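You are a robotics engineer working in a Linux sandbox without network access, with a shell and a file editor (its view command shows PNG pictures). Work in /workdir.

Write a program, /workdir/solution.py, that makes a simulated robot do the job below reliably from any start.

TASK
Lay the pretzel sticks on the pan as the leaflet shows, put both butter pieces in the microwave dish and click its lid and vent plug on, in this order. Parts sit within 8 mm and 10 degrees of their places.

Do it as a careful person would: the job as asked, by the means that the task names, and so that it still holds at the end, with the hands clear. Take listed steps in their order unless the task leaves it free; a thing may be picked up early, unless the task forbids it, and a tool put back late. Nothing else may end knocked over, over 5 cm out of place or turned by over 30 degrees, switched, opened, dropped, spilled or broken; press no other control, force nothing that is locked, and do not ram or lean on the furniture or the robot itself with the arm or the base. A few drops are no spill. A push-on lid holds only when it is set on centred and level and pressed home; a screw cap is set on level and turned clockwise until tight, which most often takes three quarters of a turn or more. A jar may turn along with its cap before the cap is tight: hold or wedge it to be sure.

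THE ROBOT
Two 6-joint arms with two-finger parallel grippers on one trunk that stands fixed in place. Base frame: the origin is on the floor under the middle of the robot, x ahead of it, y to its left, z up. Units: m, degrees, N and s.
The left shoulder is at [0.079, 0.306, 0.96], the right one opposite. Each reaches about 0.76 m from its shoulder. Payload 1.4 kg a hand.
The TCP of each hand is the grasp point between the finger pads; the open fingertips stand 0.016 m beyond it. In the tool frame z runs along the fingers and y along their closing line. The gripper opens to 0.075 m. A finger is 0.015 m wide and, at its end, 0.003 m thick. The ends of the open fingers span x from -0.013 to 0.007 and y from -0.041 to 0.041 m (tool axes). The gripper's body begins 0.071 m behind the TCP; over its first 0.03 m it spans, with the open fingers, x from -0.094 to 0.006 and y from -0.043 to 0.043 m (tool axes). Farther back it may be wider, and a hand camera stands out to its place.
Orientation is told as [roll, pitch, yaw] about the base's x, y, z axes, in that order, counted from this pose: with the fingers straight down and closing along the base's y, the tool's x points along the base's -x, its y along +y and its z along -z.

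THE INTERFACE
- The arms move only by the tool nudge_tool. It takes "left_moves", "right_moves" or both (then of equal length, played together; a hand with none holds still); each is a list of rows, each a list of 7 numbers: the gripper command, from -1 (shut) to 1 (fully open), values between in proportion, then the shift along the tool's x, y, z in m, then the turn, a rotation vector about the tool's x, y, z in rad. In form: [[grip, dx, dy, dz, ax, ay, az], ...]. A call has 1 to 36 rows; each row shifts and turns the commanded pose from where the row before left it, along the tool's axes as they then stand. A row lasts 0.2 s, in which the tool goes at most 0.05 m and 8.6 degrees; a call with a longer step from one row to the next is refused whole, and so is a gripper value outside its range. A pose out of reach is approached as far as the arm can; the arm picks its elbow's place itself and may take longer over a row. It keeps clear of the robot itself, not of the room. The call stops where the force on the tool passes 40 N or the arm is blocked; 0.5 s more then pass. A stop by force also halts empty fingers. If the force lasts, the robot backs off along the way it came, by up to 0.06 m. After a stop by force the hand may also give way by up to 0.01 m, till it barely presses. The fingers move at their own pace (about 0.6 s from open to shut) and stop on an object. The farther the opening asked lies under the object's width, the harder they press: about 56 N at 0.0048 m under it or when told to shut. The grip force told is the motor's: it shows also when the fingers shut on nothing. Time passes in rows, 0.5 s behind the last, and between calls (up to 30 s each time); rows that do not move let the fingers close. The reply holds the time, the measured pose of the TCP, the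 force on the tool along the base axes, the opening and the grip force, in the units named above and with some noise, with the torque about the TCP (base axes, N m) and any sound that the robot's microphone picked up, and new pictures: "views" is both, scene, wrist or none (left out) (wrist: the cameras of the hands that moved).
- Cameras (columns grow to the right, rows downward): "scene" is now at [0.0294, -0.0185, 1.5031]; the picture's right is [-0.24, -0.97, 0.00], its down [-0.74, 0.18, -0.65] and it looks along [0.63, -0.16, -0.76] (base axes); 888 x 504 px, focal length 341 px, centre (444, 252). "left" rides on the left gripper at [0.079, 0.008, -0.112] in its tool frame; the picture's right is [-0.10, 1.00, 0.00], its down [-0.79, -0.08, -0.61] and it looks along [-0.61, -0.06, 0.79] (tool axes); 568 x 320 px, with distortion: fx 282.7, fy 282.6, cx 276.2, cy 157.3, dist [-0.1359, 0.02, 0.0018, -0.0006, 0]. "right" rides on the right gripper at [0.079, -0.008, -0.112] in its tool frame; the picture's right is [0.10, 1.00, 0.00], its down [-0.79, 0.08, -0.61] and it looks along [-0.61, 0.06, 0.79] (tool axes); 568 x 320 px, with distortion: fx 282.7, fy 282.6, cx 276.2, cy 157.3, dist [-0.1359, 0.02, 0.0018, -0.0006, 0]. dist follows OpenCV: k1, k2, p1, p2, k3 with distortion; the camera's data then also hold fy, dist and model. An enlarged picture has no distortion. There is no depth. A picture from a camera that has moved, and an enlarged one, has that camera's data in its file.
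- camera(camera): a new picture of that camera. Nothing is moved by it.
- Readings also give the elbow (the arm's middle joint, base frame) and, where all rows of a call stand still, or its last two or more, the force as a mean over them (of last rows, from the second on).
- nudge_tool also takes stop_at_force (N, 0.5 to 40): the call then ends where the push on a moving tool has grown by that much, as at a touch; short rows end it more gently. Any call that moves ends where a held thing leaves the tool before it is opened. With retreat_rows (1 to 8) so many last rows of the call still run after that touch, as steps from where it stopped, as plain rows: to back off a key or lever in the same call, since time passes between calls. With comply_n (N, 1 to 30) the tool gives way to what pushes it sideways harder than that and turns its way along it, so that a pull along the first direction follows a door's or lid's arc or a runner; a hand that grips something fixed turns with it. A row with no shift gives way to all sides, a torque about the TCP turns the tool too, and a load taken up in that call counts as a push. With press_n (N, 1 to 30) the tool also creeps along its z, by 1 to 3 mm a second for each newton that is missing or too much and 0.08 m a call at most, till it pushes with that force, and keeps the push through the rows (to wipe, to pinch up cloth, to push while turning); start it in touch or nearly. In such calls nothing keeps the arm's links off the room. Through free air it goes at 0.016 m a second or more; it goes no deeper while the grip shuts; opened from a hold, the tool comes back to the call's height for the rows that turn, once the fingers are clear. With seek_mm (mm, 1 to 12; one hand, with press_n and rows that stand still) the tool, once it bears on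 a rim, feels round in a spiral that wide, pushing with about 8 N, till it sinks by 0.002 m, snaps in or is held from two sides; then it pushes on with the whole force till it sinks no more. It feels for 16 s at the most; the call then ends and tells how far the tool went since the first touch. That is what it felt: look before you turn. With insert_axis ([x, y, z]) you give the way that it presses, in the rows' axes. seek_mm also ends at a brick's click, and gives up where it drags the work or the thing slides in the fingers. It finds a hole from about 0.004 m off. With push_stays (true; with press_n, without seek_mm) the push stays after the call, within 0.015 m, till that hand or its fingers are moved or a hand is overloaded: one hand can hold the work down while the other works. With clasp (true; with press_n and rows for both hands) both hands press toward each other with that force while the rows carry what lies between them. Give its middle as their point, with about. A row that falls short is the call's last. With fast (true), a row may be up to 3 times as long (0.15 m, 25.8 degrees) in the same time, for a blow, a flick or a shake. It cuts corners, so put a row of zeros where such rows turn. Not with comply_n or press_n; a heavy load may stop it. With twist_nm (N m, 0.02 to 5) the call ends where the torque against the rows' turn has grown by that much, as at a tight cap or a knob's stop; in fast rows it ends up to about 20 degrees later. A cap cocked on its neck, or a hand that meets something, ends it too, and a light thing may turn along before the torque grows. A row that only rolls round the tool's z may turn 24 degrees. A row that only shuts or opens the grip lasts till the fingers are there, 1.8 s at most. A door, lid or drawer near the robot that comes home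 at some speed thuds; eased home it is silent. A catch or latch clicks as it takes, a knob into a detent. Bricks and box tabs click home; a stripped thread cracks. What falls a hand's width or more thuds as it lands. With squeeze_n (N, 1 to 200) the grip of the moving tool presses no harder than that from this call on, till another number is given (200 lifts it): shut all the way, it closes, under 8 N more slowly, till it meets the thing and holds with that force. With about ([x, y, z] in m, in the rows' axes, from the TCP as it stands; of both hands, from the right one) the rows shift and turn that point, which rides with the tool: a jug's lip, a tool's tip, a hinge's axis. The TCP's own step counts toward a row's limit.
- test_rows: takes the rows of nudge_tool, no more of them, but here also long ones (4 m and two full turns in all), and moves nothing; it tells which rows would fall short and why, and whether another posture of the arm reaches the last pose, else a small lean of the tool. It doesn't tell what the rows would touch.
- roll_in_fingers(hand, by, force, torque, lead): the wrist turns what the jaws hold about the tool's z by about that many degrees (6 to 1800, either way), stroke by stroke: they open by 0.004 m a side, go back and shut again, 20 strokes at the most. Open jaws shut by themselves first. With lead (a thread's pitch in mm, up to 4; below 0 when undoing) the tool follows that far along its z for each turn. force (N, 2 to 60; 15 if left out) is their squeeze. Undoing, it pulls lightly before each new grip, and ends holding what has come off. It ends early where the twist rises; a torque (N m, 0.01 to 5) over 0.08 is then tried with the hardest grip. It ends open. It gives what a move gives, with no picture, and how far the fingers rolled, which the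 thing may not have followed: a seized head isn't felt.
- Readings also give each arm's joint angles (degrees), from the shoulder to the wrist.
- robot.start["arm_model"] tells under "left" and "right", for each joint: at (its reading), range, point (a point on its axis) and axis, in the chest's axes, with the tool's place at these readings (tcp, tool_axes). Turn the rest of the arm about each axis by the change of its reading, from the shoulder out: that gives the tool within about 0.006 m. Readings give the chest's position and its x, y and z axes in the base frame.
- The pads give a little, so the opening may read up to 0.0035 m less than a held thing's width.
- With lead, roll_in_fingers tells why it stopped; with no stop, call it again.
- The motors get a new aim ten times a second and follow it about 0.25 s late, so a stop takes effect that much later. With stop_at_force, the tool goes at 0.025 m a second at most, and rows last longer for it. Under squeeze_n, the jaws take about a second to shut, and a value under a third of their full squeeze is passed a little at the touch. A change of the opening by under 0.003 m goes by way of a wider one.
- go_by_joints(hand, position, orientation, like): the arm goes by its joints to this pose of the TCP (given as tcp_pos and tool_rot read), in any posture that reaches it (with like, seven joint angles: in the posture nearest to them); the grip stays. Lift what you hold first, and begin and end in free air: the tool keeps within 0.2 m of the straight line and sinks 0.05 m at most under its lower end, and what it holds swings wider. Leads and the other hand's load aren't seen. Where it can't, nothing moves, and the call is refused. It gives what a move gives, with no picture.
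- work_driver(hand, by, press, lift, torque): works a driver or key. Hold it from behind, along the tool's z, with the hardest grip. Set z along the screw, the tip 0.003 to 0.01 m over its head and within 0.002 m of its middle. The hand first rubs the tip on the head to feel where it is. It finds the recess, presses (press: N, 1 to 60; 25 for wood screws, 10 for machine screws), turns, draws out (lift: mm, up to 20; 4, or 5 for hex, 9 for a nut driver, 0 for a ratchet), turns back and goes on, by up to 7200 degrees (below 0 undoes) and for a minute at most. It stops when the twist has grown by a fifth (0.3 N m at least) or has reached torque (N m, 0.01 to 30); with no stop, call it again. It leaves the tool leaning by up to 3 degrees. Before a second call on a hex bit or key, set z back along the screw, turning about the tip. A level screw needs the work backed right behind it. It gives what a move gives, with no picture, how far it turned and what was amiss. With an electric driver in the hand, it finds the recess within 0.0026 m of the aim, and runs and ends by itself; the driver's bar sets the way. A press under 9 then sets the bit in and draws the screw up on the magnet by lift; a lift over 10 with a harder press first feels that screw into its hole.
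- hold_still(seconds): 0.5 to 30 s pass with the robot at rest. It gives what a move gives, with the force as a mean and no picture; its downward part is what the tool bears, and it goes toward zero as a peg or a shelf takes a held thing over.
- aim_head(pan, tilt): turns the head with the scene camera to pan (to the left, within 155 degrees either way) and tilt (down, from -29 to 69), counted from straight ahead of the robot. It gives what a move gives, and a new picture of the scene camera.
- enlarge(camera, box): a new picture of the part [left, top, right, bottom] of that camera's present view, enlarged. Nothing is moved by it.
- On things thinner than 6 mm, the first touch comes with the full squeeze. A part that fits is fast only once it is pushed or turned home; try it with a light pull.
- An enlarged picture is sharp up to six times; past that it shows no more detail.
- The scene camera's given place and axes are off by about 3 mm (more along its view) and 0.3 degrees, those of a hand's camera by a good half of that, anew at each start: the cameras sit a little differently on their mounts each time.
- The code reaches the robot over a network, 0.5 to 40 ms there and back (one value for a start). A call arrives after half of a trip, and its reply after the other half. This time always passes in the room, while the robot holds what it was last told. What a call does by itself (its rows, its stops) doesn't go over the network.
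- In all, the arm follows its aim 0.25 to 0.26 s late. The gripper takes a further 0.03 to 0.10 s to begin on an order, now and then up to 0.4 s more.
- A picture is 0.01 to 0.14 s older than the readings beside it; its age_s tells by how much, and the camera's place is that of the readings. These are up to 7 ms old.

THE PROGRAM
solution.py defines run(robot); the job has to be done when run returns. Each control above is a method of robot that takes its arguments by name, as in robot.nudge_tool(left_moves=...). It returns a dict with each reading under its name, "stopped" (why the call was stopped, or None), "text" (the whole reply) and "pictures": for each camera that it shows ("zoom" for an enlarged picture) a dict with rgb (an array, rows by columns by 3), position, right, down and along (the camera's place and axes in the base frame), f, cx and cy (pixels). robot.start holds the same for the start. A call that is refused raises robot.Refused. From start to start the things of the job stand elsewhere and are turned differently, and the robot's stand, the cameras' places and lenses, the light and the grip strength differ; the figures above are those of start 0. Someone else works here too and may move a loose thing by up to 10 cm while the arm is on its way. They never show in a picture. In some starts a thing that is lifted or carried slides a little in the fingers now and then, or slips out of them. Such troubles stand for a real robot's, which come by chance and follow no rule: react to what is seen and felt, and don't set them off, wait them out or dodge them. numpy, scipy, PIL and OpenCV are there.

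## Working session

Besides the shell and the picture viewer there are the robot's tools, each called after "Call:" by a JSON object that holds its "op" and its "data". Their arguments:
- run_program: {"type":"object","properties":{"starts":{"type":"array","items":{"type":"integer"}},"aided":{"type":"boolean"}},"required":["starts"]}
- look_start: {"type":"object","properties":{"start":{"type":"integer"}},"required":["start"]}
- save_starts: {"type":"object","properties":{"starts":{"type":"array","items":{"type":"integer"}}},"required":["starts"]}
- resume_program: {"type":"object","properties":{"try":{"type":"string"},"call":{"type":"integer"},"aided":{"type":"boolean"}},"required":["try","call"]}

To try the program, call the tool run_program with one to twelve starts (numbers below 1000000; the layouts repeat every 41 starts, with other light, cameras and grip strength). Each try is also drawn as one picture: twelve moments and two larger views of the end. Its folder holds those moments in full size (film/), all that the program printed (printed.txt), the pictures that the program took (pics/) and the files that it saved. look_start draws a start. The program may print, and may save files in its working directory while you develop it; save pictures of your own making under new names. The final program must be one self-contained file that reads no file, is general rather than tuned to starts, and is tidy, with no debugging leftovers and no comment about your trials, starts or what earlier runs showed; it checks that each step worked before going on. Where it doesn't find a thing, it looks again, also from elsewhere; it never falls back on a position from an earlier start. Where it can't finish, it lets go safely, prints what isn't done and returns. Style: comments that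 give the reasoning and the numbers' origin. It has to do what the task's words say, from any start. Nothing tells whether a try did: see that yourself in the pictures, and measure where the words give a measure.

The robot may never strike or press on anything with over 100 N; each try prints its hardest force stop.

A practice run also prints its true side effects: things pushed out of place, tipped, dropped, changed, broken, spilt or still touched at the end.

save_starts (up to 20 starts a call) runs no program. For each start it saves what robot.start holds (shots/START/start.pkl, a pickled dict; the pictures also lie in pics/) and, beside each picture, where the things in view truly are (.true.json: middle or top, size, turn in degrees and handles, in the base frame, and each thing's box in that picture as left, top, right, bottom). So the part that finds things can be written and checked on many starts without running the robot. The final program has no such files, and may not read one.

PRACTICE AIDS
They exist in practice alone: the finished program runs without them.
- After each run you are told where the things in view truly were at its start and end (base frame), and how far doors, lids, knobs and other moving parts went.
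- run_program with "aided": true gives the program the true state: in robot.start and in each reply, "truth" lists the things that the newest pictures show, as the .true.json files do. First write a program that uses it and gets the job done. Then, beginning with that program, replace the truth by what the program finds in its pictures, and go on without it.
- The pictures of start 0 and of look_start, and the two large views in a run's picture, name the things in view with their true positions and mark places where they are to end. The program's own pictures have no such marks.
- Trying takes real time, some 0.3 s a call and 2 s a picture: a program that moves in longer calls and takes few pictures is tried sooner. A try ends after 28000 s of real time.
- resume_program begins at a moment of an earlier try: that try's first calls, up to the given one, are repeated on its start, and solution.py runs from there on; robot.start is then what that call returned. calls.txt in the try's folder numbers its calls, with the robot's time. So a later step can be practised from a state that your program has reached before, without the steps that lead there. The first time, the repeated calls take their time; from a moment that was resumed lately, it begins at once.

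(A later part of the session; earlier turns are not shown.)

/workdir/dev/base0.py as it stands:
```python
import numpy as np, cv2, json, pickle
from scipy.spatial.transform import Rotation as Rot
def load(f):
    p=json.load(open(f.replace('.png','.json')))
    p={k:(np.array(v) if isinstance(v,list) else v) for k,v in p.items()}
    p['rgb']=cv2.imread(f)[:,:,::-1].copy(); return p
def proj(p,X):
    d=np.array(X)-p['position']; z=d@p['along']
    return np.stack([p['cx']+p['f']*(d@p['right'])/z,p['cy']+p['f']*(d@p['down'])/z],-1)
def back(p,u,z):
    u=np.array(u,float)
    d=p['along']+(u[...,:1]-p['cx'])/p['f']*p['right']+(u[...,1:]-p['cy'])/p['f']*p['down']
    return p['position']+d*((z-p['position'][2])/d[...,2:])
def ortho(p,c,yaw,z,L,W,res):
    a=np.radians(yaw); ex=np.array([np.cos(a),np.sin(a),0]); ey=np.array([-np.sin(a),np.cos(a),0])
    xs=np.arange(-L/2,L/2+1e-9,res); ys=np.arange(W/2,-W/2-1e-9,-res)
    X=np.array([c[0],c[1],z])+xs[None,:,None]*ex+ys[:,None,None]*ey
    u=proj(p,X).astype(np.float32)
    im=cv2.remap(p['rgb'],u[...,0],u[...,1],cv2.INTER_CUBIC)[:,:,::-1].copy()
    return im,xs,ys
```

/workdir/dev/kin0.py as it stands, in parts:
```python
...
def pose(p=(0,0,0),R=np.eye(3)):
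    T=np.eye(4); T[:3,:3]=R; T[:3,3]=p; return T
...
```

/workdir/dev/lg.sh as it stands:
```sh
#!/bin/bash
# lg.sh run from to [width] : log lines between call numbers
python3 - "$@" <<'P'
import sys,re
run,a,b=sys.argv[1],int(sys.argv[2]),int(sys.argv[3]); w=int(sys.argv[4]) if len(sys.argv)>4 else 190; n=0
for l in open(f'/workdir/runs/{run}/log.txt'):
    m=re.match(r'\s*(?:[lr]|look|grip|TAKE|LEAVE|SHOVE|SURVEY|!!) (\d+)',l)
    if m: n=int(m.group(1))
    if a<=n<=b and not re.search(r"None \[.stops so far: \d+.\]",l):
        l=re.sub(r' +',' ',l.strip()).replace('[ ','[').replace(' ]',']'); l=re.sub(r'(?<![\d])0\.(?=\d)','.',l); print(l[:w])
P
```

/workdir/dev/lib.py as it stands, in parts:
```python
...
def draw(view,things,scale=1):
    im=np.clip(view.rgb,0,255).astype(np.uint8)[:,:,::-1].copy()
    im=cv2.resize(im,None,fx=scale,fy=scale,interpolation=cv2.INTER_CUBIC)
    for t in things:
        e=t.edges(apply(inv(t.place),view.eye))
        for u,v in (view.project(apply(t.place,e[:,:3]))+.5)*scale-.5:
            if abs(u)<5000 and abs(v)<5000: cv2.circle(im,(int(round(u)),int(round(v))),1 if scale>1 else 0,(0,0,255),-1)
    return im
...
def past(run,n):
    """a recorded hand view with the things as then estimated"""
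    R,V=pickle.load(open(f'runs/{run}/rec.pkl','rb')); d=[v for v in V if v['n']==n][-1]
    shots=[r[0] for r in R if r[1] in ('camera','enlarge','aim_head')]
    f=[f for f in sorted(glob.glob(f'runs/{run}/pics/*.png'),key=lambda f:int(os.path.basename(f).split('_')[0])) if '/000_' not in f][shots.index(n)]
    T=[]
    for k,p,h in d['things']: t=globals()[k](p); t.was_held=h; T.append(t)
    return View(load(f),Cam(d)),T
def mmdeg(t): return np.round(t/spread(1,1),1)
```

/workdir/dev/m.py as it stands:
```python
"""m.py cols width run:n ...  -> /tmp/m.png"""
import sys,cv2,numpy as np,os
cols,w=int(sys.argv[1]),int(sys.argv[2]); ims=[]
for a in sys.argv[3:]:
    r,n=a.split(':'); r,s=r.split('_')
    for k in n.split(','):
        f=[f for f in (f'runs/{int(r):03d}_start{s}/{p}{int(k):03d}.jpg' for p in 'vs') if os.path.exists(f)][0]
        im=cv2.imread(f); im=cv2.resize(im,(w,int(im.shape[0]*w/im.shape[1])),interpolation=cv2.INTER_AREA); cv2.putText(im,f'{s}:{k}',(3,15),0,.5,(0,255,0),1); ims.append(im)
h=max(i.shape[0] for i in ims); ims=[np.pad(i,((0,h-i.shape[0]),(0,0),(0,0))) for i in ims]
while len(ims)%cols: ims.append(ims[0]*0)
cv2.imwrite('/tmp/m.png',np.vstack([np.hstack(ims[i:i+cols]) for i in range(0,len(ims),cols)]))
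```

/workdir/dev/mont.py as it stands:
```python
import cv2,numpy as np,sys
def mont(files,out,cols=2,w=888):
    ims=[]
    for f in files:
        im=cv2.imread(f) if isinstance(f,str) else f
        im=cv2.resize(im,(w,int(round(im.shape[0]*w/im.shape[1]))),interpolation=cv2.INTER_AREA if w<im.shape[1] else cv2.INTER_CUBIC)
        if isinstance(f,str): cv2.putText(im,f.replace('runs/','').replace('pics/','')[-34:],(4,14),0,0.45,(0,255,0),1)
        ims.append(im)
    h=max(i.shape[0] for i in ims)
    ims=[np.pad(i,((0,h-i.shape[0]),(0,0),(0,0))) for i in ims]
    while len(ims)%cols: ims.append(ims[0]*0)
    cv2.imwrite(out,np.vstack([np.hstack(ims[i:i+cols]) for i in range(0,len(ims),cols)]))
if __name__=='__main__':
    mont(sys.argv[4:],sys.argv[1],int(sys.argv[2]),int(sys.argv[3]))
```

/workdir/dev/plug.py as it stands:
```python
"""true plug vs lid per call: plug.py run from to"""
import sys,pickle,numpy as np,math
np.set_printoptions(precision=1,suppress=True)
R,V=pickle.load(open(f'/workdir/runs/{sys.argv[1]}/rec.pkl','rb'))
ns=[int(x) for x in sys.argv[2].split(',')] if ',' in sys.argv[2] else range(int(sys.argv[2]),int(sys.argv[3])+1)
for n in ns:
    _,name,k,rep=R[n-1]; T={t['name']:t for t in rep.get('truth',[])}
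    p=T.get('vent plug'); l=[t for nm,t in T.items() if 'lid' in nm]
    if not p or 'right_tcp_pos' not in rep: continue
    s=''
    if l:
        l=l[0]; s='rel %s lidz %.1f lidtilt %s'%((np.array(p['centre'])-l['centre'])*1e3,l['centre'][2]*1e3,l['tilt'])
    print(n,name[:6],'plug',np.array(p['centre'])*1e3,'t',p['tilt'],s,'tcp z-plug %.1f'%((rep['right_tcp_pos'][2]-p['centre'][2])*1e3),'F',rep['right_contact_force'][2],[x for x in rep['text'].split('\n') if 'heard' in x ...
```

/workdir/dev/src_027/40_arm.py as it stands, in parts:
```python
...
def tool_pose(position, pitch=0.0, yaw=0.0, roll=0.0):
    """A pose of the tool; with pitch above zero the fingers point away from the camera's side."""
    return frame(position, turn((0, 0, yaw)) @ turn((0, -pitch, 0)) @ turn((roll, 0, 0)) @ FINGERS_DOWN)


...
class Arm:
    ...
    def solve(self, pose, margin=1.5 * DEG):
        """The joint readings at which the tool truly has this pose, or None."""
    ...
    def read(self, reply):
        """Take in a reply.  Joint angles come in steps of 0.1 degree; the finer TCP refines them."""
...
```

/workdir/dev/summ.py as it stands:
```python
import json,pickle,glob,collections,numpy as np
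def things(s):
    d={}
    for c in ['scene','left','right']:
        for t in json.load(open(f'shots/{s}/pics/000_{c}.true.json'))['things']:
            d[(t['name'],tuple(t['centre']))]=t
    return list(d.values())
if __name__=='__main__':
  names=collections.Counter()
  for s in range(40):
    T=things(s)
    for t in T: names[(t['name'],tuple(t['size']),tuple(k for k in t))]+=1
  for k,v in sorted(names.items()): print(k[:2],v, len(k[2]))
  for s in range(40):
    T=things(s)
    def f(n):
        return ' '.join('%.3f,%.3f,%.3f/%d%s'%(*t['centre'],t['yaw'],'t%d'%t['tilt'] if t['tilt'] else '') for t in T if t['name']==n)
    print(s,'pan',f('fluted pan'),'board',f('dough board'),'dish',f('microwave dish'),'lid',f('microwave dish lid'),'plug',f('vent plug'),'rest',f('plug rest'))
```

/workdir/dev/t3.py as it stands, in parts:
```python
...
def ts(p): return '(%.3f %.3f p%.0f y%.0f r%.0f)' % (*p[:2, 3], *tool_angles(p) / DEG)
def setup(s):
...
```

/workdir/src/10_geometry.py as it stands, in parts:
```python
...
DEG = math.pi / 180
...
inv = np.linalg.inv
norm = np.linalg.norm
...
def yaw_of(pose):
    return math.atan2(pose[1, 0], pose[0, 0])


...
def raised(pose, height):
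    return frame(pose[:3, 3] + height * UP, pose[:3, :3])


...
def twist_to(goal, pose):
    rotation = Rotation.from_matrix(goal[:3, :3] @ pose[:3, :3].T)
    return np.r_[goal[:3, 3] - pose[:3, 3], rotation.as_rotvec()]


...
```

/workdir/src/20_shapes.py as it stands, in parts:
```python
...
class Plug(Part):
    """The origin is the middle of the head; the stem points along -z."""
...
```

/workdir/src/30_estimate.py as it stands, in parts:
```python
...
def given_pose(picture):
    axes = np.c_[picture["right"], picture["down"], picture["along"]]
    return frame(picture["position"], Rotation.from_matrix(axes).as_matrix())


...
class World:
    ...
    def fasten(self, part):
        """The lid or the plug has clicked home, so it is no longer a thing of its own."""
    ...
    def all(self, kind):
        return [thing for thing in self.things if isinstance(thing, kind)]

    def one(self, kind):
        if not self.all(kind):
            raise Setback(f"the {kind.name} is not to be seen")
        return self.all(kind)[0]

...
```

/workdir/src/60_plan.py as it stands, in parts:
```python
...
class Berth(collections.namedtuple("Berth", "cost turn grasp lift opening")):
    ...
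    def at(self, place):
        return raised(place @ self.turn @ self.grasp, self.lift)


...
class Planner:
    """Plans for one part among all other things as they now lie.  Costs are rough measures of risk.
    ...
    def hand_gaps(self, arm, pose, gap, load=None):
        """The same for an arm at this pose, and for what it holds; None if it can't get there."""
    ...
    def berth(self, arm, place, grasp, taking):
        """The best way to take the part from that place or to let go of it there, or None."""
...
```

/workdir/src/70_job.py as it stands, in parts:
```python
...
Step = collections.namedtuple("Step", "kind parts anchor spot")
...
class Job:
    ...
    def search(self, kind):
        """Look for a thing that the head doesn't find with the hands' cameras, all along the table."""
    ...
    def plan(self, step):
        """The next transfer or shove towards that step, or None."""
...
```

```bash
cd /workdir; dev/lg.sh 029_start112 359 364 200; dev/lg.sh 029_start112 368 373 200 | grep look; dev/lg.sh 029_start112 377 388 200 | grep look; echo; dev/lg.sh 029_start107 385 414 170
```

```text
SURVEY 359 15 butter board (.495 -.305 .725 y89 t0) s.41
TAKE 359 lid (.704 -.305 .735 y95 t1) right cost 6.5 grasp (.002 -.007 .018 p43 y105 r0) to dish (.000 .000 .049 y0 t0) t=1561
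r 360 n20 (.661 -.321 .798 p42 y20 r0) miss [-.4 -5.4 0. -.4 0. -.4] F [-.5 .5 2.2] gap 74.6
look 361 d [-.2 -0. -.5 .1 .1 -.1] | Dish 71/.88/1.5, SS 35/.73/.8, SS 20/.76/3.3, xRS 23/.38/1.5, Lid 95/.73/.7
r 362 n4 (.698 -.307 .779 p42 y20 r0) miss [2.8 -.9 3.5 -.6 -1. .3] F [3.2 -.9 1.3] gap 49.7
SETBACK the lid is not where it was expected
look 363 d [0. 0. 0. 0. 0. 0.] | xLid 99/.12/4.5, xDish 38/.22/1.0, xSS 22/.18/.8
look 370 d [.2 .1 .8 .1 -.2 -0.] | Dish 63/.97/.4, SS 28/.73/1.3, Lid 96/.72/1.7
look 372 d [0. 0. 0. 0. 0. 0.] | xLid 113/.04/6.2, xDish 46/.48/2.8, xSS 20/.09/1.0
look 379 d [-.4 1.1 -.2 .1 0. 0.] | Pan 29/.89/2.5, SS 30/.66/4.1, Lid 158/.73/1.8
look 381 d [-.3 .9 -.2 .1 0. .1] | Lid 158/.67/2.0
look 388 d [0. -0. 0. -0. 0. 0.] | Lid 149/.54/.7 | held [7.4 -.3 2.4 42.2 16.2 62.1]

SURVEY 385 12
TAKE 385 vent plug (.334 -.243 .738 y2 t59) right cost 13.7 grasp (-.007 .000 .009 p55 y0 r0) to closed dish (.000 .000 .023 y0 t0) t=1878
r 386 n15 (.299 -.230 .797 p0 y-12 r-27) miss [1. 1. -1.7 .7 -.4 -.7] F [.1 .3 2.1] gap 75.0
look 387 d [1.2 .6 -.2 .2 -.2 .1] | CD 50/.73/2.9, Pan 22/.91/.6, BB 107/.88/1.6, xSS 27/.40/3.8, Plug 118/.69/4.0
r 388 n3 (.340 -.227 .775 p-0 y-12 r-27) miss [-.9 .1 .2 -.2 .3 .1] F [-1.7 -.3 .4] gap 34.0
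look 389 d [.4 .4 -.7 .1 -0. .1] | CD 106/.72/1.8, Pan 28/.92/.5, BB 76/.88/.6, xSS 27/.38/2.7, xSS 24/.34/1.1, xRS 28/.31/3.1, Plug 118/.71/3.6
r 390 n4 (.341 -.228 .772 p-3 y-14 r-27) miss [-.3 -0. .9 .2 0. 0.] F [-1.5 -.8 .7] gap 34.0
r 391 n5 (.338 -.238 .752 p-3 y-14 r-27) miss [-4.4 1.2 8.8 -.1 1.5 .3] F [-2.7 2.7 7.5] gap 34.1
r 392 n3 (.338 -.238 .752 p-3 y-14 r-27) miss [-7.1 -.8 6.3 -.6 2. .1] F [-2.3 2.3 8.] gap 34.1
r 393 n3 (.338 -.238 .752 p-3 y-14 r-27) miss [-8. -1.8 5.7 -.9 2.3 .1] F [-.1 2.1 6.1] gap 34.1
SETBACK the fingers didn't get down beside the vent plug
r 395 n8 (.337 -.207 .819 p-5 y-14 r-29) miss [1.1 -2.4 -1.3 -.3 .1 -.3] F [.1 -.6 -1.9] gap 34.0
r 396 n13 (.200 -.500 .980 p10 y-25 r0) miss [-1.8 .7 -3.4 1. .9 -.2] F [0. 1.4 -.2] gap 34.0
SURVEY 398 12
TAKE 398 vent plug (.334 -.242 .738 y1 t62) right cost 17.9 grasp (-.007 .000 .009 p55 y0 r0) to closed dish (.000 .000 .023 y0 t0) t=1922
r 399 n15 (.339 -.237 .796 p2 y-21 r-40) miss [.7 -1.1 -2.6 .1 -.2 -.3] F [1.3 -.8 .9] gap 74.8
look 400 d [1.3 1.1 -1.2 .2 -.4 -0.] | CD 58/.73/2.8, Pan 36/.90/.8, BB 89/.90/.7, xSS 28/.35/1.2, xRS 43/.32/3.6, Plug 116/.70/5.9
r 401 n2 (.345 -.221 .771 p0 y-22 r-40) miss [-.4 -1.5 -.5 .2 .2 -.1] F [-4.4 -2.4 2.2] gap 32.9
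look 402 d [.4 .6 -.6 .1 0. .2] | CD 102/.72/2.4, Pan 32/.90/1.3, BB 91/.91/1.1, xSS 24/.39/.8, xRS 31/.41/4.3, Plug 106/.74/7.1
r 403 n5 (.339 -.237 .751 p-0 y-23 r-41) miss [-1.2 2.3 1.6 0. -0. .4] F [-.1 1.9 2.2] gap 28.9
r 404 n1 (.339 -.237 .751 p-0 y-23 r-41) miss [1.3 .9 -1.6 -0. -.2 0.] F [-4.5 -1.2 2.7] gap 28.9
r 405 n1 (.339 -.237 .751 p-0 y-23 r-41) miss [-3. -2.4 -.5 -.1 .6 -.2] F [-1. 2.7 -.9] gap 28.8
grip 406 (.0, 2) {'squeeze_n': 30} gap 20.4 26.2
r 407 n3 (.343 -.225 .771 p-1 y-23 r-41) miss [-.1 -1. .5 -.4 -0. -.1] F [0. -1.5 -2.4] gap 20.4
look 408 d [.1 -.1 -.8 .1 -0. -.1] | ~CD 99/.77/8.9, Pan 35/.91/.8, BB 97/.91/.8, xSS 26/.41/.7, ~RS 32/.44/4.8, ~Plug 52/.69/9.3 | held [-4.8 -.8 -6.6 -46. 18.9 -77.7]
LEAVE 408 vent plug closed dish (.000 .000 .023 y0 t0) pivot -4
r 409 n22 (.384 -.360 .850 p42 y-46 r1) miss [-.1 1. 1.4 .2 .3 -.1] F [2.1 .9 -1.3] gap 20.4
look 410 d [-.3 .1 -.3 .1 -.1 -.1] | CD 110/.78/1.9, Plug 48/.64/3.1 | held [.5 -.4 -1.6 -.1 2.3 .1]
berth c6.2 lean 0 lift 3.0 swing 0
r 411 n4 (.385 -.361 .823 p45 y-46 r0) miss [-.2 -.9 -.7 .1 -.1 -.3] F [-.4 .2 2.8] gap 20.4
look 412 d [-.1 -.4 -.5 0. -.1 -.1] | CD 130/.67/2.1, ~Plug 45/.77/2.9 | held [0. -.4 -2.6 -0. 8. -0.]
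berth c8.3 lean 0 lift 3.0 swing -0
r 413 n7 (.385 -.360 .818 p50 y-46 r0) miss [-.1 -.4 -.1 -.3 .3 .1] F [.4 -1.1 1.2] gap 20.4
r 414 n4 (.385 -.360 .805 p50 y-46 r0) miss [4.1 -1.2 6.9 -.6 -1.6 -.1] F [-2.3 1.4 6.4] gap 20.3 {'push': 0}
```

```bash
cd /workdir; python dev/m.py 3 620 29_112:361,363,372 29_107:389,402,408,412; python dev/plug.py 029_start107 388,391,393,401,403,404,405,406,407,409,411,413 | cut -c1-60; python - <<'E'
import pickle
R,V=pickle.load(open('/workdir/runs/029_start107/rec.pkl','rb'))
print({t['name']:(t['centre'],t.get('size'),t['yaw'],t['tilt']) for t in R[384][3]['truth'] if 'stick' not in t['name']})
E
```

```text
388 nudge_ plug [ 327. -243.  735.] t 63 rel [-63. 116. -43.
391 nudge_ plug [ 327. -243.  735.] t 63 rel [-64. 117. -43.
393 nudge_ plug [ 327. -245.  735.] t 64 rel [-64. 115. -43.
401 nudge_ plug [ 327. -245.  735.] t 64 rel [-64. 115. -43.
403 nudge_ plug [ 327. -245.  735.] t 64 rel [-64. 118. -43.
404 nudge_ plug [ 327. -245.  735.] t 64 rel [-64. 120. -43.
405 nudge_ plug [ 327. -246.  735.] t 65 rel [-62. 121. -43.
406 nudge_ plug [ 331. -255.  736.] t 86 rel [-58. 112. -42.
407 nudge_ plug [ 337. -240.  756.] t 86 rel [-52. 127. -22.
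409 nudge_ plug [ 392. -369.  837.] t 34 rel [ 3. -2. 59.] l
411 nudge_ plug [ 394. -373.  808.] t 32 rel [ 5. -6. 30.] l
413 nudge_ plug [ 394. -372.  806.] t 27 rel [ 5. -5. 28.] l
{'fluted pan': ([0.415, -0.057, 0.734], [0.299, 0.176, 0.018], -91.0, 0), 'microwave dish': ([0.39, -0.359, 0.748], [0.206, 0.072, 0.046], -92.0, 0), 'microwave dish lid': ([0.39, -0.359, 0.778], [0.212, 0.078, 0.025], -92.0, 0), 'vent plug': ([0.327, -0.243, 0.735], [0.022, 0.022, 0.023], 59.0, 63), 'caddy handle': ([0.292, -0.605, 0.751], [0.03, 0.03, 0.207], 0.0, 90), 'caddy slat': ([0.347, -0.6, 0.753], [0.2, 0.008, 0.04], -90.0, 0), 'butter board': ([0.29, -0.355, 0.728], [0.235, 0.058, 0.006], -89.0, 0)}
```

View /tmp/m.png

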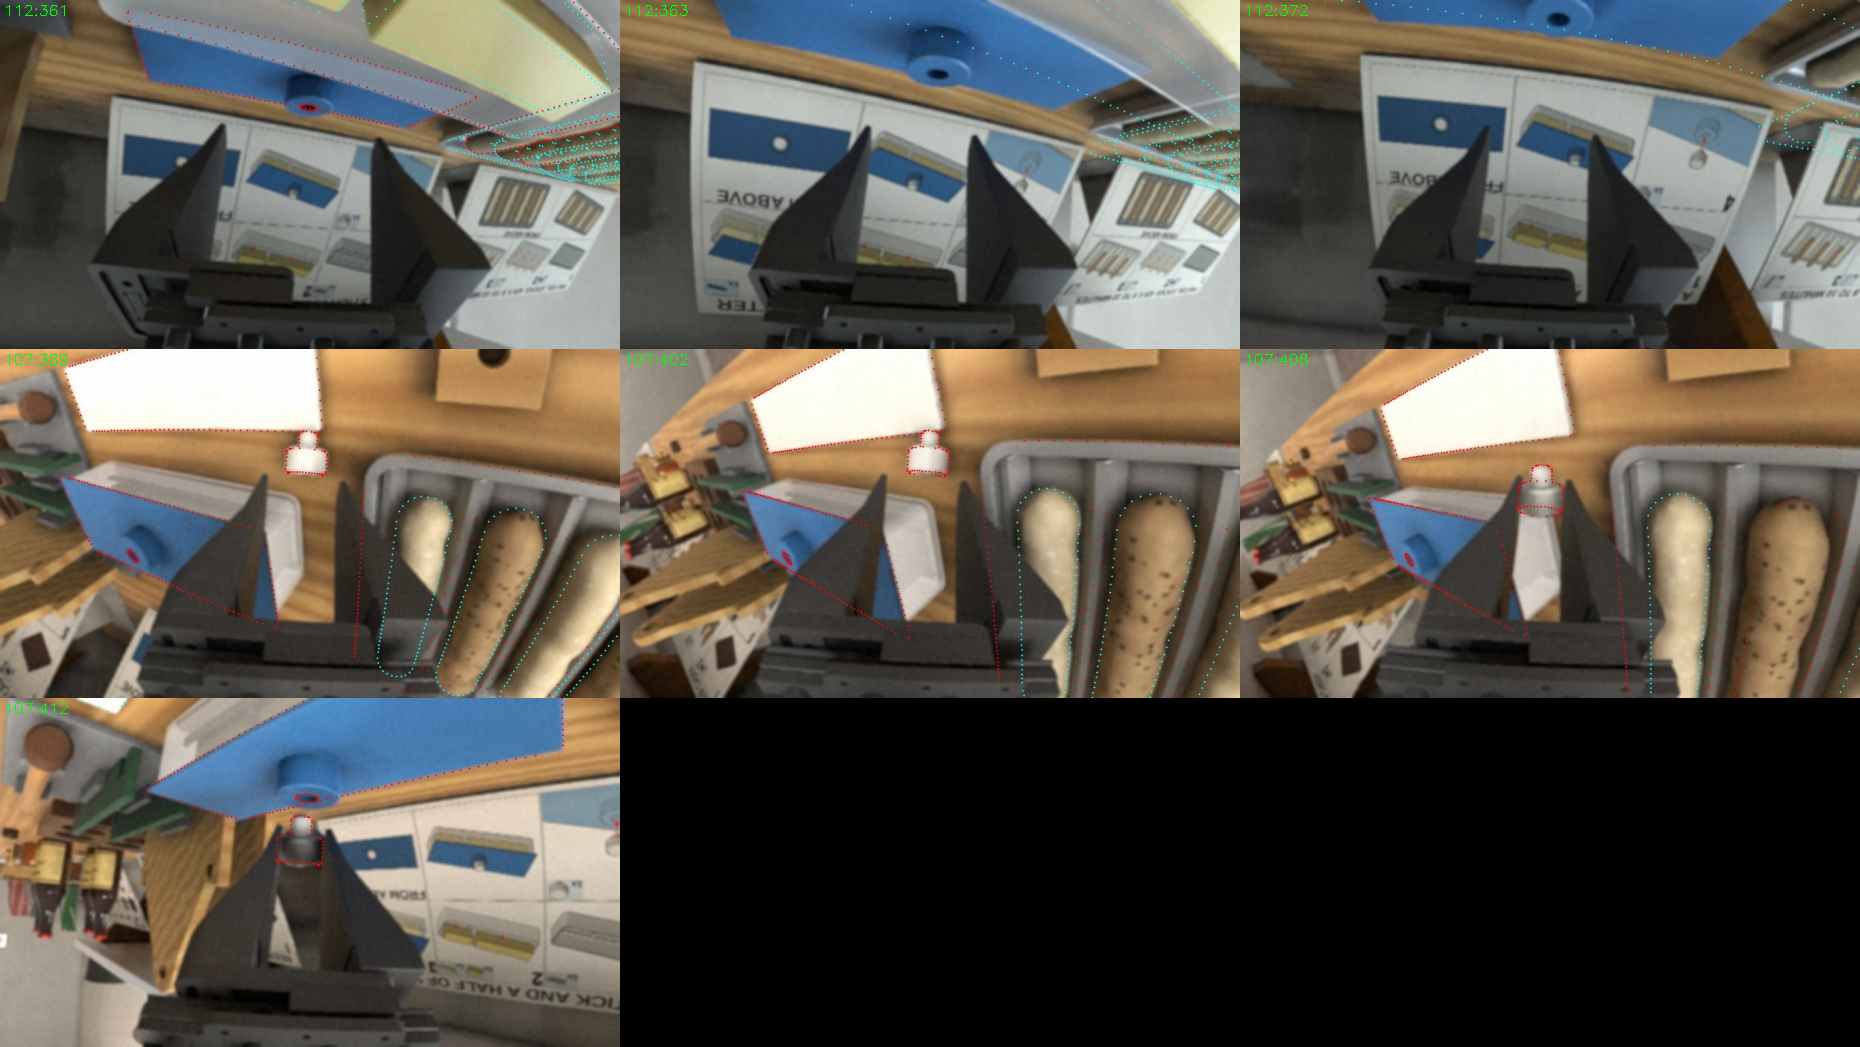

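```bash
cd /workdir; dev/lg.sh 029_start112 368 372 200; dev/lg.sh 029_start112 377 387 150; cat > /tmp/a.py <<'E'
exec(open('/workdir/dev/lib.py').read())
ims=[]
for a,b in ((361,363),(370,372)):
    _,T0=past('029_start112',a); v,T=past('029_start112',b)
    lid=[t for t in T0 if isinstance(t,Lid)][0]; print(lid.pose[:3,3],yaw_of(lid.pose)/DEG, [t.pose[:3,3] for t in T if isinstance(t,Dish)])
    ims.append(draw(v,[lid]+[t for t in T if isinstance(t,(Dish,Pan))],1.6))
cv2.imwrite('/tmp/m.png',np.hstack(ims))
R,V=pickle.load(open('runs/029_start112/rec.pkl','rb'))
for n in (360,362,369,371): print(n,[(t['name'],t['centre'],t['yaw']) for t in R[n-1][3]['truth'] if 'micro' in t['name']],R[n-1][3]['right_joint angles'],R[n-1][3]['clock'])
E
python /tmp/a.py
```

```text
SURVEY 368 15 lid (.704 -.305 .735 y95 t0) s.42
TAKE 368 lid (.704 -.305 .735 y95 t0) right cost 5.4 grasp (-.000 -.007 .018 p40 y90 r0) to dish (.000 .000 .049 y0 t0) t=1617
r 369 n19 (.657 -.309 .799 p40 y5 r-0) miss [1.4 -4.8 3.4 -.3 -.3 -.2] F [-5.6 .5 1.6] gap 74.6
look 370 d [.2 .1 .8 .1 -.2 -0.] | Dish 63/.97/.4, SS 28/.73/1.3, Lid 96/.72/1.7
r 371 n4 (.699 -.306 .779 p40 y6 r-0) miss [2.8 -.2 6.6 -.1 -.6 0.] F [4.9 -.7 .7] gap 50.7
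SETBACK the lid is not where it was expected
look 372 d [0. 0. 0. 0. 0. 0.] | xLid 113/.04/6.2, xDish 46/.48/2.8, xSS 20/.09/1.0
SURVEY 377 15 dish (.481 -.331 .725 y-95 t0) s.45; lid (.704 -.305 .735 y96 t0) s.28
TAKE 377 lid (.704 -.305 .735 y96 t0) right cost 4.6 grasp (-.002 -.007 .018 p43 y75 r0) to dish (.000 .000 .049 y0 t0) t=1668
r 378 n19 (.658 -.297 .798 p43 y-9 r-0) miss [3.1 -.2 7.9 .3 -.8 -0.] F [-5.6 -1.3 .5] gap 74.6
look 379 d [-.4 1.1 -.2 .1 0. 0.] | Pan 29/.89/2.5, SS 30/.66/4.1, Lid 158/.73/1.8
r 380 n4 (.699 -.303 .779 p43 y-9 r-0) miss [2.7 -.4 5.7 -.1 -.9 .4] F [-8.8 .1 1.6] gap 51.7
look 381 d [-.3 .9 -.2 .1 0. .1] | Lid 158/.67/2.0
r 382 n2 (.700 -.303 .776 p43 y-9 r-0) miss [2.1 .4 4. .2 -.3 .1] F [-.7 .2 .4] gap 51.7
r 383 n2 (.700 -.303 .776 p43 y-9 r-0) miss [-1.3 -.8 -2.1 -.2 .2 -0.] F [3.4 .2 -.1] gap 53.0
r 384 n1 (.700 -.303 .776 p43 y-9 r-0) miss [-.4 -.2 -.6 -0. .2 .1] F [3.8 -.2 -.1] gap 52.0
r 385 n4 (.700 -.303 .753 p43 y-9 r-0) miss [.8 -.4 2. .1 -.3 -.1] F [6. .4 -.1] gap 50.7
grip 386 (.0, 2) {'squeeze_n': 40} gap 30.4 37.8
r 387 n3 (.701 -.304 .780 p43 y-9 r-0) miss [-4.1 -.1 -12.4 -.1 1. 0.] F [1.6 -.2 -2.7] gap 30.4
[ 0.705 -0.305  0.735] 95.46695257863107 [array([ 0.592, -0.306,  0.725])]
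[ 0.705 -0.305  0.735] 95.62534967036952 [array([ 0.592, -0.305,  0.725])]
360 [('microwave dish', [0.588, -0.305, 0.748], -91.0), ('microwave dish lid', [0.7, -0.306, 0.737], -85.0)] [-6.2, 62.7, 0.0, 58.6, 22.9, 71.4, -19.9] 717.9
362 [('microwave dish', [0.588, -0.305, 0.748], -91.0), ('microwave dish lid', [0.7, -0.306, 0.737], -85.0)] [-4.0, 79.5, 0.0, 29.0, 34.4, 72.6, -18.8] 720.9
369 [('microwave dish', [0.588, -0.305, 0.748], -91.0), ('microwave dish lid', [0.7, -0.306, 0.737], -85.0)] [-2.7, 60.5, 0.0, 61.6, 20.9, 83.5, -5.8] 743.8
371 [('microwave dish', [0.588, -0.305, 0.748], -91.0), ('microwave dish lid', [0.7, -0.306, 0.737], -85.0)] [-1.8, 80.5, 0.0, 25.5, 36.9, 83.8, -5.4] 746.6
```

View /tmp/m.png

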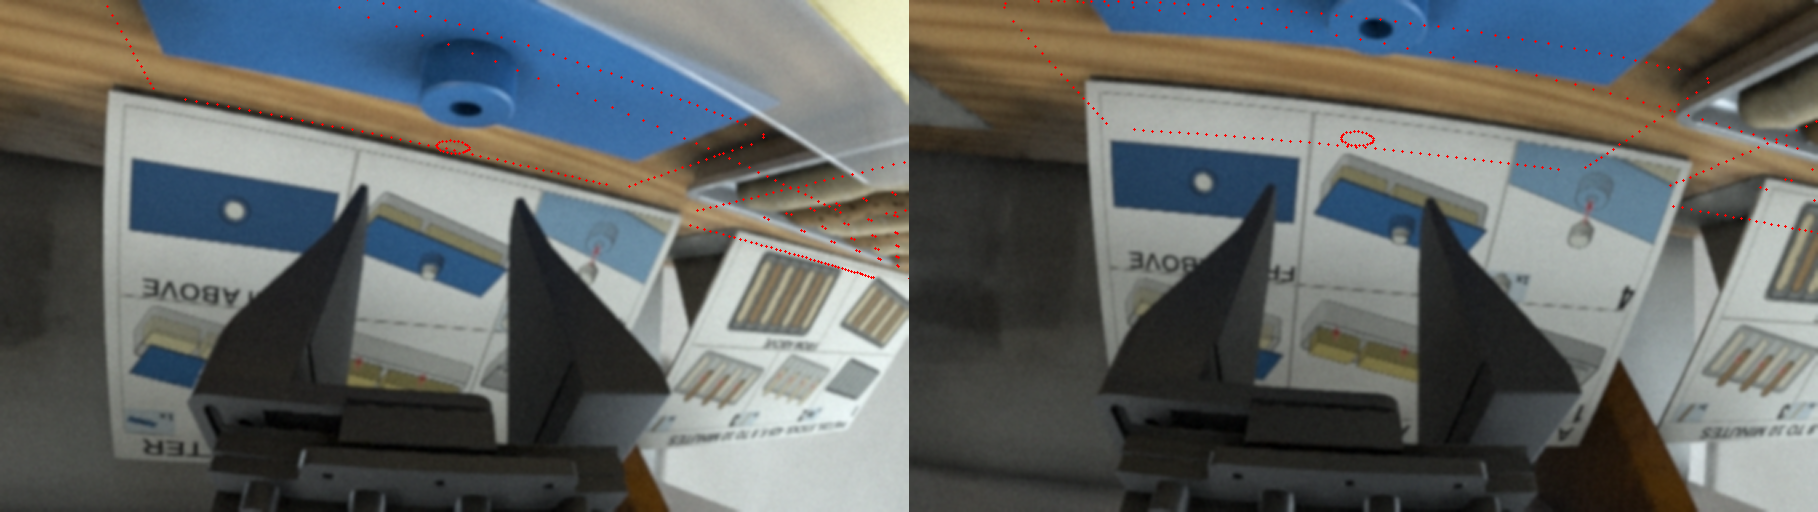

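```bash
cd /workdir; cat > dev/drift.py <<'E'
"""picture pose vs last reading"""
exec(open('/workdir/dev/lib.py').read())
allv=[]
for d in sys.argv[1:]:
    R,V=pickle.load(open(d+'/rec.pkl','rb'))
    shots=[r for r in R if r[1] in ('camera','enlarge','aim_head')]
    files=[f for f in sorted(glob.glob(f'{d}/pics/*.png'),key=lambda f:int(os.path.basename(f).split('_')[0])) if '/000_' not in f]
    mount={}
    for r,f in zip(shots,files):
        if r[1]!='camera': continue
        a=r[2]['camera']; j=json.load(open(f[:-4]+'.json'))
        rep=[x for x in R[:r[0]] if a+'_tcp_pos' in x[3]][-1][3]
        roll,pitch,yaw=np.array(rep[a+'_tool_rot'])*DEG; rd=tool_pose(rep[a+'_tcp_pos'],-pitch,yaw,roll)
        g=given_pose(j); m=mount.setdefault(a,inv(rd)@g); t=mmdeg(twist_to(g,rd@m)); allv.append((norm(t[:3]),norm(t[3:])))
        if norm(t[:3])>1 or norm(t[3:])>.4: print(d[5:],r[0],t,rep[a+'_joint angles'])
print(len(allv),np.quantile(allv,[.5,.9,.99],axis=0)); print(list(r[3].keys()), shots[-5][3]['text'][:300])
E
python dev/drift.py runs/029_* runs/027_* | tail -30; python - <<'E'
import pickle
R,V=pickle.load(open('/workdir/runs/029_start112/rec.pkl','rb'))
for n in (371,372,373): print(n,R[n-1][1],R[n-1][2],{k:v for k,v in R[n-1][3].items() if k.startswith('right') or k=='clock'})
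E
```

```text
027_start71 222 [ 0.6 -1.2  0.2 -0.  -0.   0. ] [29.6, 48.2, 0.0, 80.8, 43.8, 77.4, -62.8]
027_start71 229 [-0.5  1.1  1.   0.   0.1  0.1] [31.8, 50.3, 0.0, 81.9, 25.9, 54.7, -49.3]
027_start71 231 [-1.   1.2  0.8 -0.   0.   0. ] [36.1, 57.3, 0.0, 72.3, 27.3, 57.3, -45.9]
027_start71 237 [-0.4  1.1  1.   0.   0.   0. ] [36.2, 57.5, 0.0, 71.2, 27.8, 56.8, -45.9]
027_start71 266 [ 0.9  0.2  0.5 -0.   0.   0. ] [34.3, 68.5, 0.0, 47.1, 19.2, 117.5, 20.9]
027_start71 278 [ 0.9  0.6  0.6 -0.   0.  -0. ] [34.5, 69.9, 0.0, 49.8, 12.9, 118.3, 20.8]
027_start71 312 [-0.7  1.1  0.3  0.   0.1  0.1] [-14.9, 38.5, 0.0, 94.7, 52.7, 73.1, -99.6]
027_start71 314 [-0.7  0.8  0.3  0.   0.1  0. ] [-8.9, 39.3, 0.0, 98.6, 45.9, 72.8, -93.2]
027_start71 319 [-0.6  0.9  0.5 -0.   0.1  0.1] [-9.1, 38.8, 0.0, 99.4, 45.4, 73.2, -93.5]
027_start71 321 [-0.5  1.2  0.4 -0.   0.   0.1] [0.8, 68.7, 0.0, 38.3, 70.3, 74.0, -88.9]
027_start71 324 [-0.3  1.3  0.3 -0.   0.1  0.1] [2.3, 70.0, 0.0, 40.8, 65.5, 73.7, -87.5]
027_start71 332 [-0.7  1.2  0.3 -0.1  0.1  0. ] [2.3, 66.8, 0.0, 42.6, 66.7, 73.5, -87.4]
027_start71 339 [-0.3  0.9  0.4 -0.   0.   0. ] [-6.8, 44.4, 0.0, 84.8, 47.5, 64.9, -73.5]
027_start71 353 [-0.7 -1.1  0.3 -0.  -0.   0. ] [-4.5, 70.4, 0.0, 41.6, 62.7, 112.2, 85.6]
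027_start71 360 [-0.9 -0.5  0.2 -0.1  0.   0. ] [-4.8, 66.4, 0.0, 45.4, 63.3, 112.3, 85.5]
027_start71 382 [-0.6 -0.6  0.8 -0.   0.   0.1] [5.9, 75.4, 0.0, 25.3, 72.6, 122.7, 86.4]
027_start71 384 [-0.3 -1.   0.5 -0.1  0.   0.1] [4.0, 49.1, 0.0, 74.9, 43.5, 121.6, 85.1]
027_start71 424 [-0.5 -0.8  0.4 -0.   0.1  0.1] [4.9, 58.0, 0.0, 54.3, 57.0, 98.5, 75.4]
027_start71 430 [-0.3  1.1  0.5 -0.   0.   0. ] [-10.9, 46.9, 0.0, 81.4, 28.4, 60.5, -110.5]
027_start73 36 [ 0.3  1.2 -0.1  0.1  0.   0. ] [49.6, 55.2, 0.0, 69.9, 25.8, 67.4, -33.5]
027_start73 38 [-0.1  1.4 -0.1  0.   0.1 -0. ] [52.6, 65.3, 0.0, 54.3, 30.1, 68.8, -31.2]
027_start73 44 [ 0.3  1.   0.1 -0.   0.1 -0. ] [52.4, 65.4, 0.0, 55.5, 29.0, 68.5, -31.5]
027_start73 219 [-1.3  0.2 -0.4 -0.1  0.   0.1] [-8.4, 28.0, 0.0, 116.0, 35.0, 103.6, 78.8]
027_start73 224 [-1.1  0.1 -0.3 -0.1 -0.  -0. ] [-8.3, 27.8, 0.0, 116.1, 34.8, 103.5, 79.0]
027_start73 230 [ 0.2  1.1 -0.1  0.   0.1 -0. ] [1.7, 47.2, 0.0, 85.0, 45.9, 73.9, -82.5]
027_start73 260 [ 0.4  1.  -0.3 -0.   0.1  0. ] [-12.0, 47.4, 0.0, 84.9, 49.8, 73.2, -96.7]
2385 [[0.616 0.1  ]
 [1.145 0.141]
 [1.617 0.224]]
['stopped', 'text', '2.39 times; it has an f, cx and cy of its own', 'truth'] taken
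371 nudge_tool {'right_moves': [[0.3333333333333335, -0.0138, -0.0003, 0.0032, 0.0001, -0.0121, -0.0011], [0.3333333333333335, -0.005, 0.0004, 0.0138, 0.0013, 0.0044, -0.0014], [0.3333333333333335, -0.0031, 0.0003, 0.0072, -0.0009, 0.002, -0.0007], [0.3333333333333335, -0.0021, 0.0006, 0.0066, -0.001, 0.002, -0.0006], [0.3333333333333335, -0.0015, 0.0001, 0.0033, -0.0004, 0.0009, -0.0003], [0.3333333333333335, -0.001, 0.0002, 0.003, -0.0005, 0.0009, -0.0003], [0.3333333333333335, -0.0004, 0.0002, 0.0017, -0.0003, 0.0006, -0.0002], [0.3333333333333335, -0.0, 0.0, 0.0, 0.0, 0.0, -0.0]]} {'clock': 746.6, 'right_tcp_pos': [0.702, -0.3066, 0.7755], 'right_tool_rot': [2.1, -37.4, 5.0], 'right_contact_force': [4.9, -0.7, 0.7], 'right_wrist_torque': [-0.02, 0.13, 0.03], 'right_finger_gap': 0.0507, 'right_gripper_force': 0.1, 'right_joint angles': [-1.8, 80.5, 0.0, 25.5, 36.9, 83.8, -5.4], 'right_elbow': [0.34, -0.3091, 1.0029], "right joints allow a turn about the tool's z of": [120.0, -110.0]}
372 camera {'camera': 'right'} {}
373 hold_still {'seconds': 0.5} {'clock': 748.1, 'right_tcp_pos': [0.7004, -0.3054, 0.772], 'right_tool_rot': [2.2, -37.0, 5.0], 'right_contact_force': [3.5, -0.7, 0.2], 'right_mean force': [4.51, -0.35, 0.36], 'right_wrist_torque': [0.02, 0.03, 0.0], 'right_finger_gap': 0.0507, 'right_gripper_force': 0.0, 'right_joint angles': [-1.7, 80.6, 0.0, 25.9, 36.9, 83.8, -5.4], 'right_elbow': [0.3399, -0.3079, 1.0031]}
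```

```bash
cd /workdir; sed -i 's/if norm(t\[:3\])>1 or norm(t\[3:\])>.4/if norm(t[:3])>2.2 or norm(t[3:])>.4/' dev/drift.py; python dev/drift.py runs/029_* runs/027_* | tail -22 | cut -c1-150; python - <<'E'
import pickle,glob,os,json
d='/workdir/runs/029_start112'
R,V=pickle.load(open(d+'/rec.pkl','rb'))
shots=[r[0] for r in R if r[1] in ('camera','enlarge','aim_head')]
files=[f for f in sorted(glob.glob(f'{d}/pics/*.png'),key=lambda f:int(os.path.basename(f).split('_')[0])) if '/000_' not in f]
for n in (363,372):
    f=files[shots.index(n)]; print(f,json.load(open(f[:-4]+'.json')))
print([ (v['n'],v['eye'][:3,3].round(3),v['eye'][:3,2].round(3)) for v in V if v['n'] in (361,363,370,372,381)])
E
```

```text
029_start92 227 [ 0.4 -1.1  0.2  0.4  0.1 -0. ] [-19.5, 21.5, 0.0, 121.3, 37.1, 103.6, 68.7]
029_start92 236 [ 0.2 -0.9  0.1  0.4  0.  -0.1] [-26.3, 26.4, 0.0, 119.2, 32.1, 103.3, 62.2]
029_start92 316 [-1.2 -1.3  0.5  0.2 -0.4 -0. ] [27.6, 29.5, 0.0, 110.6, 49.9, 74.9, -105.8]
029_start92 318 [-1.2 -0.6  0.4  0.1 -0.4 -0.1] [34.3, 30.4, 0.0, 115.1, 43.4, 74.1, -99.8]
029_start92 323 [-1.2 -0.7  0.5  0.1 -0.4  0. ] [33.8, 30.5, 0.0, 115.3, 43.5, 74.3, -100.7]
2385 [[0.616 0.1  ]
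 [1.145 0.141]
 [1.617 0.224]]
['stopped', 'text', '2.39 times; it has an f, cx and cy of its own', 'truth'] taken
/workdir/runs/029_start112/pics/405_right.png {'position': [0.581, -0.3642, 0.8085], 'right': [-0.4325, 0.901, -0.0331], 'down': [0.1703, 0.1176, 0.9783], 'along': [0.8854, 0.4174, -0.2043], 'f': 282.7, 'cx': 276.2, 'cy': 157.3, 'fy': 282.6, 'dist': [-0.1359, 0.02, 0.0018, -0.0006, 0], 'model': 'radial', 'age_s': 0.078}
/workdir/runs/029_start112/pics/415_right.png {'position': [0.5725, -0.3291, 0.8174], 'right': [-0.186, 0.9821, -0.0312], 'down': [0.2451, 0.0771, 0.9664], 'along': [0.9515, 0.1721, -0.2551], 'f': 282.7, 'cx': 276.2, 'cy': 157.3, 'fy': 282.6, 'dist': [-0.1359, 0.02, 0.0018, -0.0006, 0], 'model': 'radial', 'age_s': 0.096}
[(361, array([ 0.532, -0.381,  0.828]), array([ 0.903,  0.388, -0.185])), (363, array([ 0.573, -0.364,  0.811]), array([ 0.901,  0.399, -0.17 ])), (370, array([ 0.522, -0.333,  0.837]), array([ 0.968,  0.144, -0.205])), (372, array([ 0.565, -0.327,  0.819]), array([ 0.967,  0.152, -0.207])), (381, array([ 0.562, -0.289,  0.81 ]), array([ 0.984, -0.09 , -0.151]))]
```

```bash
cd /workdir; python - <<'E'
import glob,re
n=0
for f in sorted(glob.glob('runs/0*/log.txt')):
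    L=open(f).read().split('\n')
    k=[i for i,l in enumerate(L) if re.match('(TAKE|SHOVE) \d+ vent plug',l)]
    if not k: continue
    n+=1; T=L[k[0]:]
    ev=[]
    for l in T:
        m=re.match(r'(TAKE|SHOVE) \d+ vent plug \((\S+) (\S+) (\S+) y(\S+) t(\d+)\) \w+ cost (\S+)',l)
        if m: ev.append('%s(t%s y%s c%s)'%(m[1][0],m[6],m[5],m[7]))
        elif 'heard' in l: ev.append(re.search(r'heard: (\w+)',l)[1])
        elif l.startswith('SETBACK'): ev.append('!'+('slip' if 'left the' in l else 'home' if 'home' in l else 'poor' if 'poor' in l else 'noway' if 'no way' in l else 'exp' if 'expected' in l else l[8:22]))
    if len(ev)>2: print(f[5:-8],' '.join(ev)[:330])
print(n)
E
```

```text
012_start6 T(t0 y1 c0.4) snap snap
020_start45 T(t0 y1 c0.2) !exp T(t0 y0 c0.2) snap
020_start66 T(t64 y5 c10.9) !home snap
020_start73 T(t66 y143 c0.3) !exp T(t64 y149 c1.5) !poor T(t92 y-92 c6.1) !the right arm  !the right arm  !the right arm  !the right arm  !home T(t90 y-125 c10.1) !exp T(t90 y-125 c13.9) !exp T(t90 y-125 c17.8) !exp T(t90 y-125 c21.6) !exp T(t64 y175 c31.5) !exp
027_start12 T(t0 y0 c0.2) snap pop snap
027_start55 T(t0 y0 c1.9) !home T(t3 y60 c0.2) snap pop snap
029_start107 T(t4 y0 c0.5) !poor T(t59 y2 c13.7) !the fingers di T(t62 y1 c17.9) !home !slip T(t0 y0 c0.8) !poor T(t177 y-173 c31.4) !exp T(t0 y-0 c0.3) !poor T(t58 y-165 c9.1) !poor !noway !noway !noway !noway
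029_start83 T(t0 y0 c0.2) !home !home !home snap
029_start90 T(t0 y0 c0.3) !the right arm  T(t0 y0 c0.8) !the right arm  T(t0 y0 c1.0) !the right arm  T(t0 y0 c1.6) !the right arm  T(t0 y0 c1.7) !the right arm  T(t0 y0 c1.8) snap pop snap pop snap pop !home snap
029_start96 T(t0 y-0 c1.9) snap pop snap
23<stdin>:5: SyntaxWarning: invalid escape sequence '\d'
```

```bash
cd /workdir; cat dev/t3.py; cat dev/ed.py; dev/lg.sh 029_start90 386 392 150; sed -n 1,30p src/10_geometry.py
```

```text
exec(open('/workdir/dev/lib.py').read())
def ts(p): return '(%.3f %.3f p%.0f y%.0f r%.0f)' % (*p[:2, 3], *tool_angles(p) / DEG)
def setup(s):
    st=pickle.load(open(f'shots/{s}/start.pkl','rb')); job=Job(FakeRobot([st])); w=job.world
    T=true_things(s)
    rest=[t for t in T if t['name']=='plug rest']
    if not rest: return None
    w.corner=np.array(rest[0]['centre'][:2])+(-.058,.643); w.fixed=furniture(w.corner)
    for t in sorted([t for t in T if t['name'] in KINDS],key=lambda t:issubclass(KINDS[t['name']],Part)):
        k=KINDS[t['name']]; c=t['centre']
        sup=[b for o in w.things if not isinstance(o,Part) for b in o.boxes()]+[w.fixed[1]]
        pose=resting(k,c[0],c[1],t['yaw']*DEG,sup) if issubclass(k,Part) else flat(c[0],c[1],TABLE,t['yaw']*DEG)
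        if k is Plug and t['tilt']>20: pose=flat(c[0],c[1],TABLE+.0125,t['yaw']*DEG)@frame(rotation=turn((0,t['tilt']*DEG,0)))
        w.things.append(k(pose))
    return job
if __name__=='__main__':
  for s in map(int,sys.argv[1:]):
    job=setup(s); t0=time.time(); out=[]
    try:
      if not job: raise Setback('norest')
      for _ in range(24):
        step=job.next_step()
        if not step: break
        nm=step.kind.__name__[0]; p=step.parts and job.plan(step)
        if not p:
            out.append(nm+':NONE%s'%[x.centre[:2].round(2) for x in step.parts])
            if not step.parts: job.world.things.append(step.kind(np.eye(4))); step.parts.append(job.world.things[-1])
            p=Plan(0,step.parts[0],job.arms[0],None,step.anchor,step.spot)
        elif type(p).__name__=='Shove':
            out.append('%s%s%.0f>shove%s'%(nm,p.arm.name[0],p.cost,(p.shift[:2]*1e3).round())); p.part.pose=frame(p.shift-.005*unit(p.shift))@p.part.pose; continue
        else: out.append('%s%s%.0f%s%s'%(nm,p.arm.name[0],p.cost,'*'*round(abs(apply(p.grasp,PAD)[0])/.015),'' if p.anchor else '>'))
        p.part.pose=p.anchor.place@p.spot if p.anchor else p.spot
        if clicks_on(p.part,p.anchor): job.world.fasten(p.part)
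    except Setback as e: out.append(str(e))
    print(s,*out,'%.0fs'%(time.time()-t0),flush=True)
def sub(f,a,b,n=1):
    import glob
    f=glob.glob(f'/workdir/src/{f}*.py')[0] if isinstance(f,int) else f
    s=open(f).read(); assert s.count(a)>=1,(f,a); assert n==0 or s.count(a)==1,('many',f,a)
    open(f,'w').write(s.replace(a,b))
SURVEY 386 12
TAKE 386 vent plug (.228 -.432 .742 y0 t0) right cost 1.8 grasp (-.002 .000 .012 p-10 y0 r0) to closed dish (.000 .000 .023 y0 t0) t=1956
r 387 n9 (.209 -.421 .799 p-10 y-30 r-0) miss [-1.1 -2.3 -.5 -.1 -.4 -.3] F [-.2 -.8 2.1] gap 74.9
look 388 d [-.2 -.3 -.1 -0. 0. -.2] | Pan 32/.94/.8, BB 45/.83/3.9, SS 51/.49/2.6, RS 58/.62/1.7, Plug 68/.90/3.1
r 389 n2 (.227 -.430 .780 p-10 y-30 r-0) miss [1.6 -.5 -.1 -.1 -.2 .1] F [-3. 1.3 .7] gap 39.8
look 390 d [.1 -.2 -0. -0. -0. -0.] | Pan 24/.93/.5, BB 41/.70/.4, xSS 65/.42/2.5, Plug 64/.95/3.7
r 391 n1 (.227 -.430 .777 p-10 y-29 r-0) miss [.2 -.4 -.4 .1 -0. .2] F [.5 .6 .2] gap 39.8
r 392 n4 (.227 -.430 .754 p-10 y-29 r-0) miss [-.4 .5 .5 .2 .2 .1] F [-.1 .4 2.] gap 39.8
"""Lay the pretzel sticks on the pan, put the butter in the dish, click on its lid and vent plug.

The job runs as a loop: survey the table with the head camera, take the first step that is not
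done, do it, survey again.  A slip, a drop or a thing moved by someone else thus needs no special
plan: the next survey shows it.

The arms' readings are off by millimetres and degrees, so the true pose of each hand is estimated.
Edge models of the things are fitted to every picture, and one Kalman filter holds the things'
poses together with the errors of both arms and all cameras.

Units are m, rad and N; a pose is a 4x4 matrix; a twist is (shift, rotation vector) about the
origin of the pose that it changes.
"""
import collections
import contextlib
import functools
import itertools
import math

import cv2
import numpy as np
from scipy import fft
from scipy.optimize import linprog
from scipy.spatial.transform import Rotation

MM = 0.001
DEG = math.pi / 180
UP = np.array([0.0, 0.0, 1.0])
inv = np.linalg.inv
norm = np.linalg.norm
```

```bash
cd /workdir; python - <<'E'
import pickle,glob,collections
C=collections.Counter()
for f in glob.glob('runs/02[0-9]*/rec.pkl'):
    R,V=pickle.load(open(f,'rb'))
    for n,name,k,rep in R:
        if 'heard' in rep['text']: C[name,str(rep.get('heard')),[l for l in rep['text'].split('\n') if 'heard' in l][0]]+=1
print(C)
E
ls shots | tr '\n' ' '; cat > /tmp/a.py <<'E'
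__name__='x'
exec(open('/workdir/dev/t3.py').read())
job=setup(8); w=job.world
for k in (WholeButter,HalfButter,Lid): w.one(k).pose=w.one(Dish).pose@k.spots[0]
w.fasten(w.one(Lid)); p=job.plan(Step(Plug,w.all(Plug),w.one(ClosedDish),Plug.spots[0]))
P=Planner(w,p.part); b=P.berth(p.arm,p.part.place,p.grasp,True); g=b.at(p.part.place); print(ts(g),p.cost)
for h in (0,.026,.045,.075):
    for gap in (.04,.075): 
        r=P.hand_gaps(p.arm,raised(g,h),gap); print(h,gap,None if r is None else r.min(),p.arm.solve(raised(g,h)) is not None)
E
python /tmp/a.py
```

```text
Counter({('nudge_tool', 'snap', 'heard: snap'): 52, ('nudge_tool', 'pop', 'heard: pop'): 6, ('nudge_tool', 'thud, thud', 'heard: thud, thud'): 2})
0 1 10 11 12 13 14 15 16 17 18 19 2 20 21 22 23 24 25 26 27 28 29 3 30 31 32 33 34 35 36 37 38 39 4 5 6 7 8 9 (0.233 -0.429 p10 y-79 r0) 0.34647923780392287
0 0.04 0.007529964 True
0 0.075 None True
0.026 0.04 0.03218182 True
0.026 0.075 None True
0.045 0.04 0.05104974 True
0.045 0.075 None True
0.075 0.04 0.080966994 True
0.075 0.075 0.080826364 True
```

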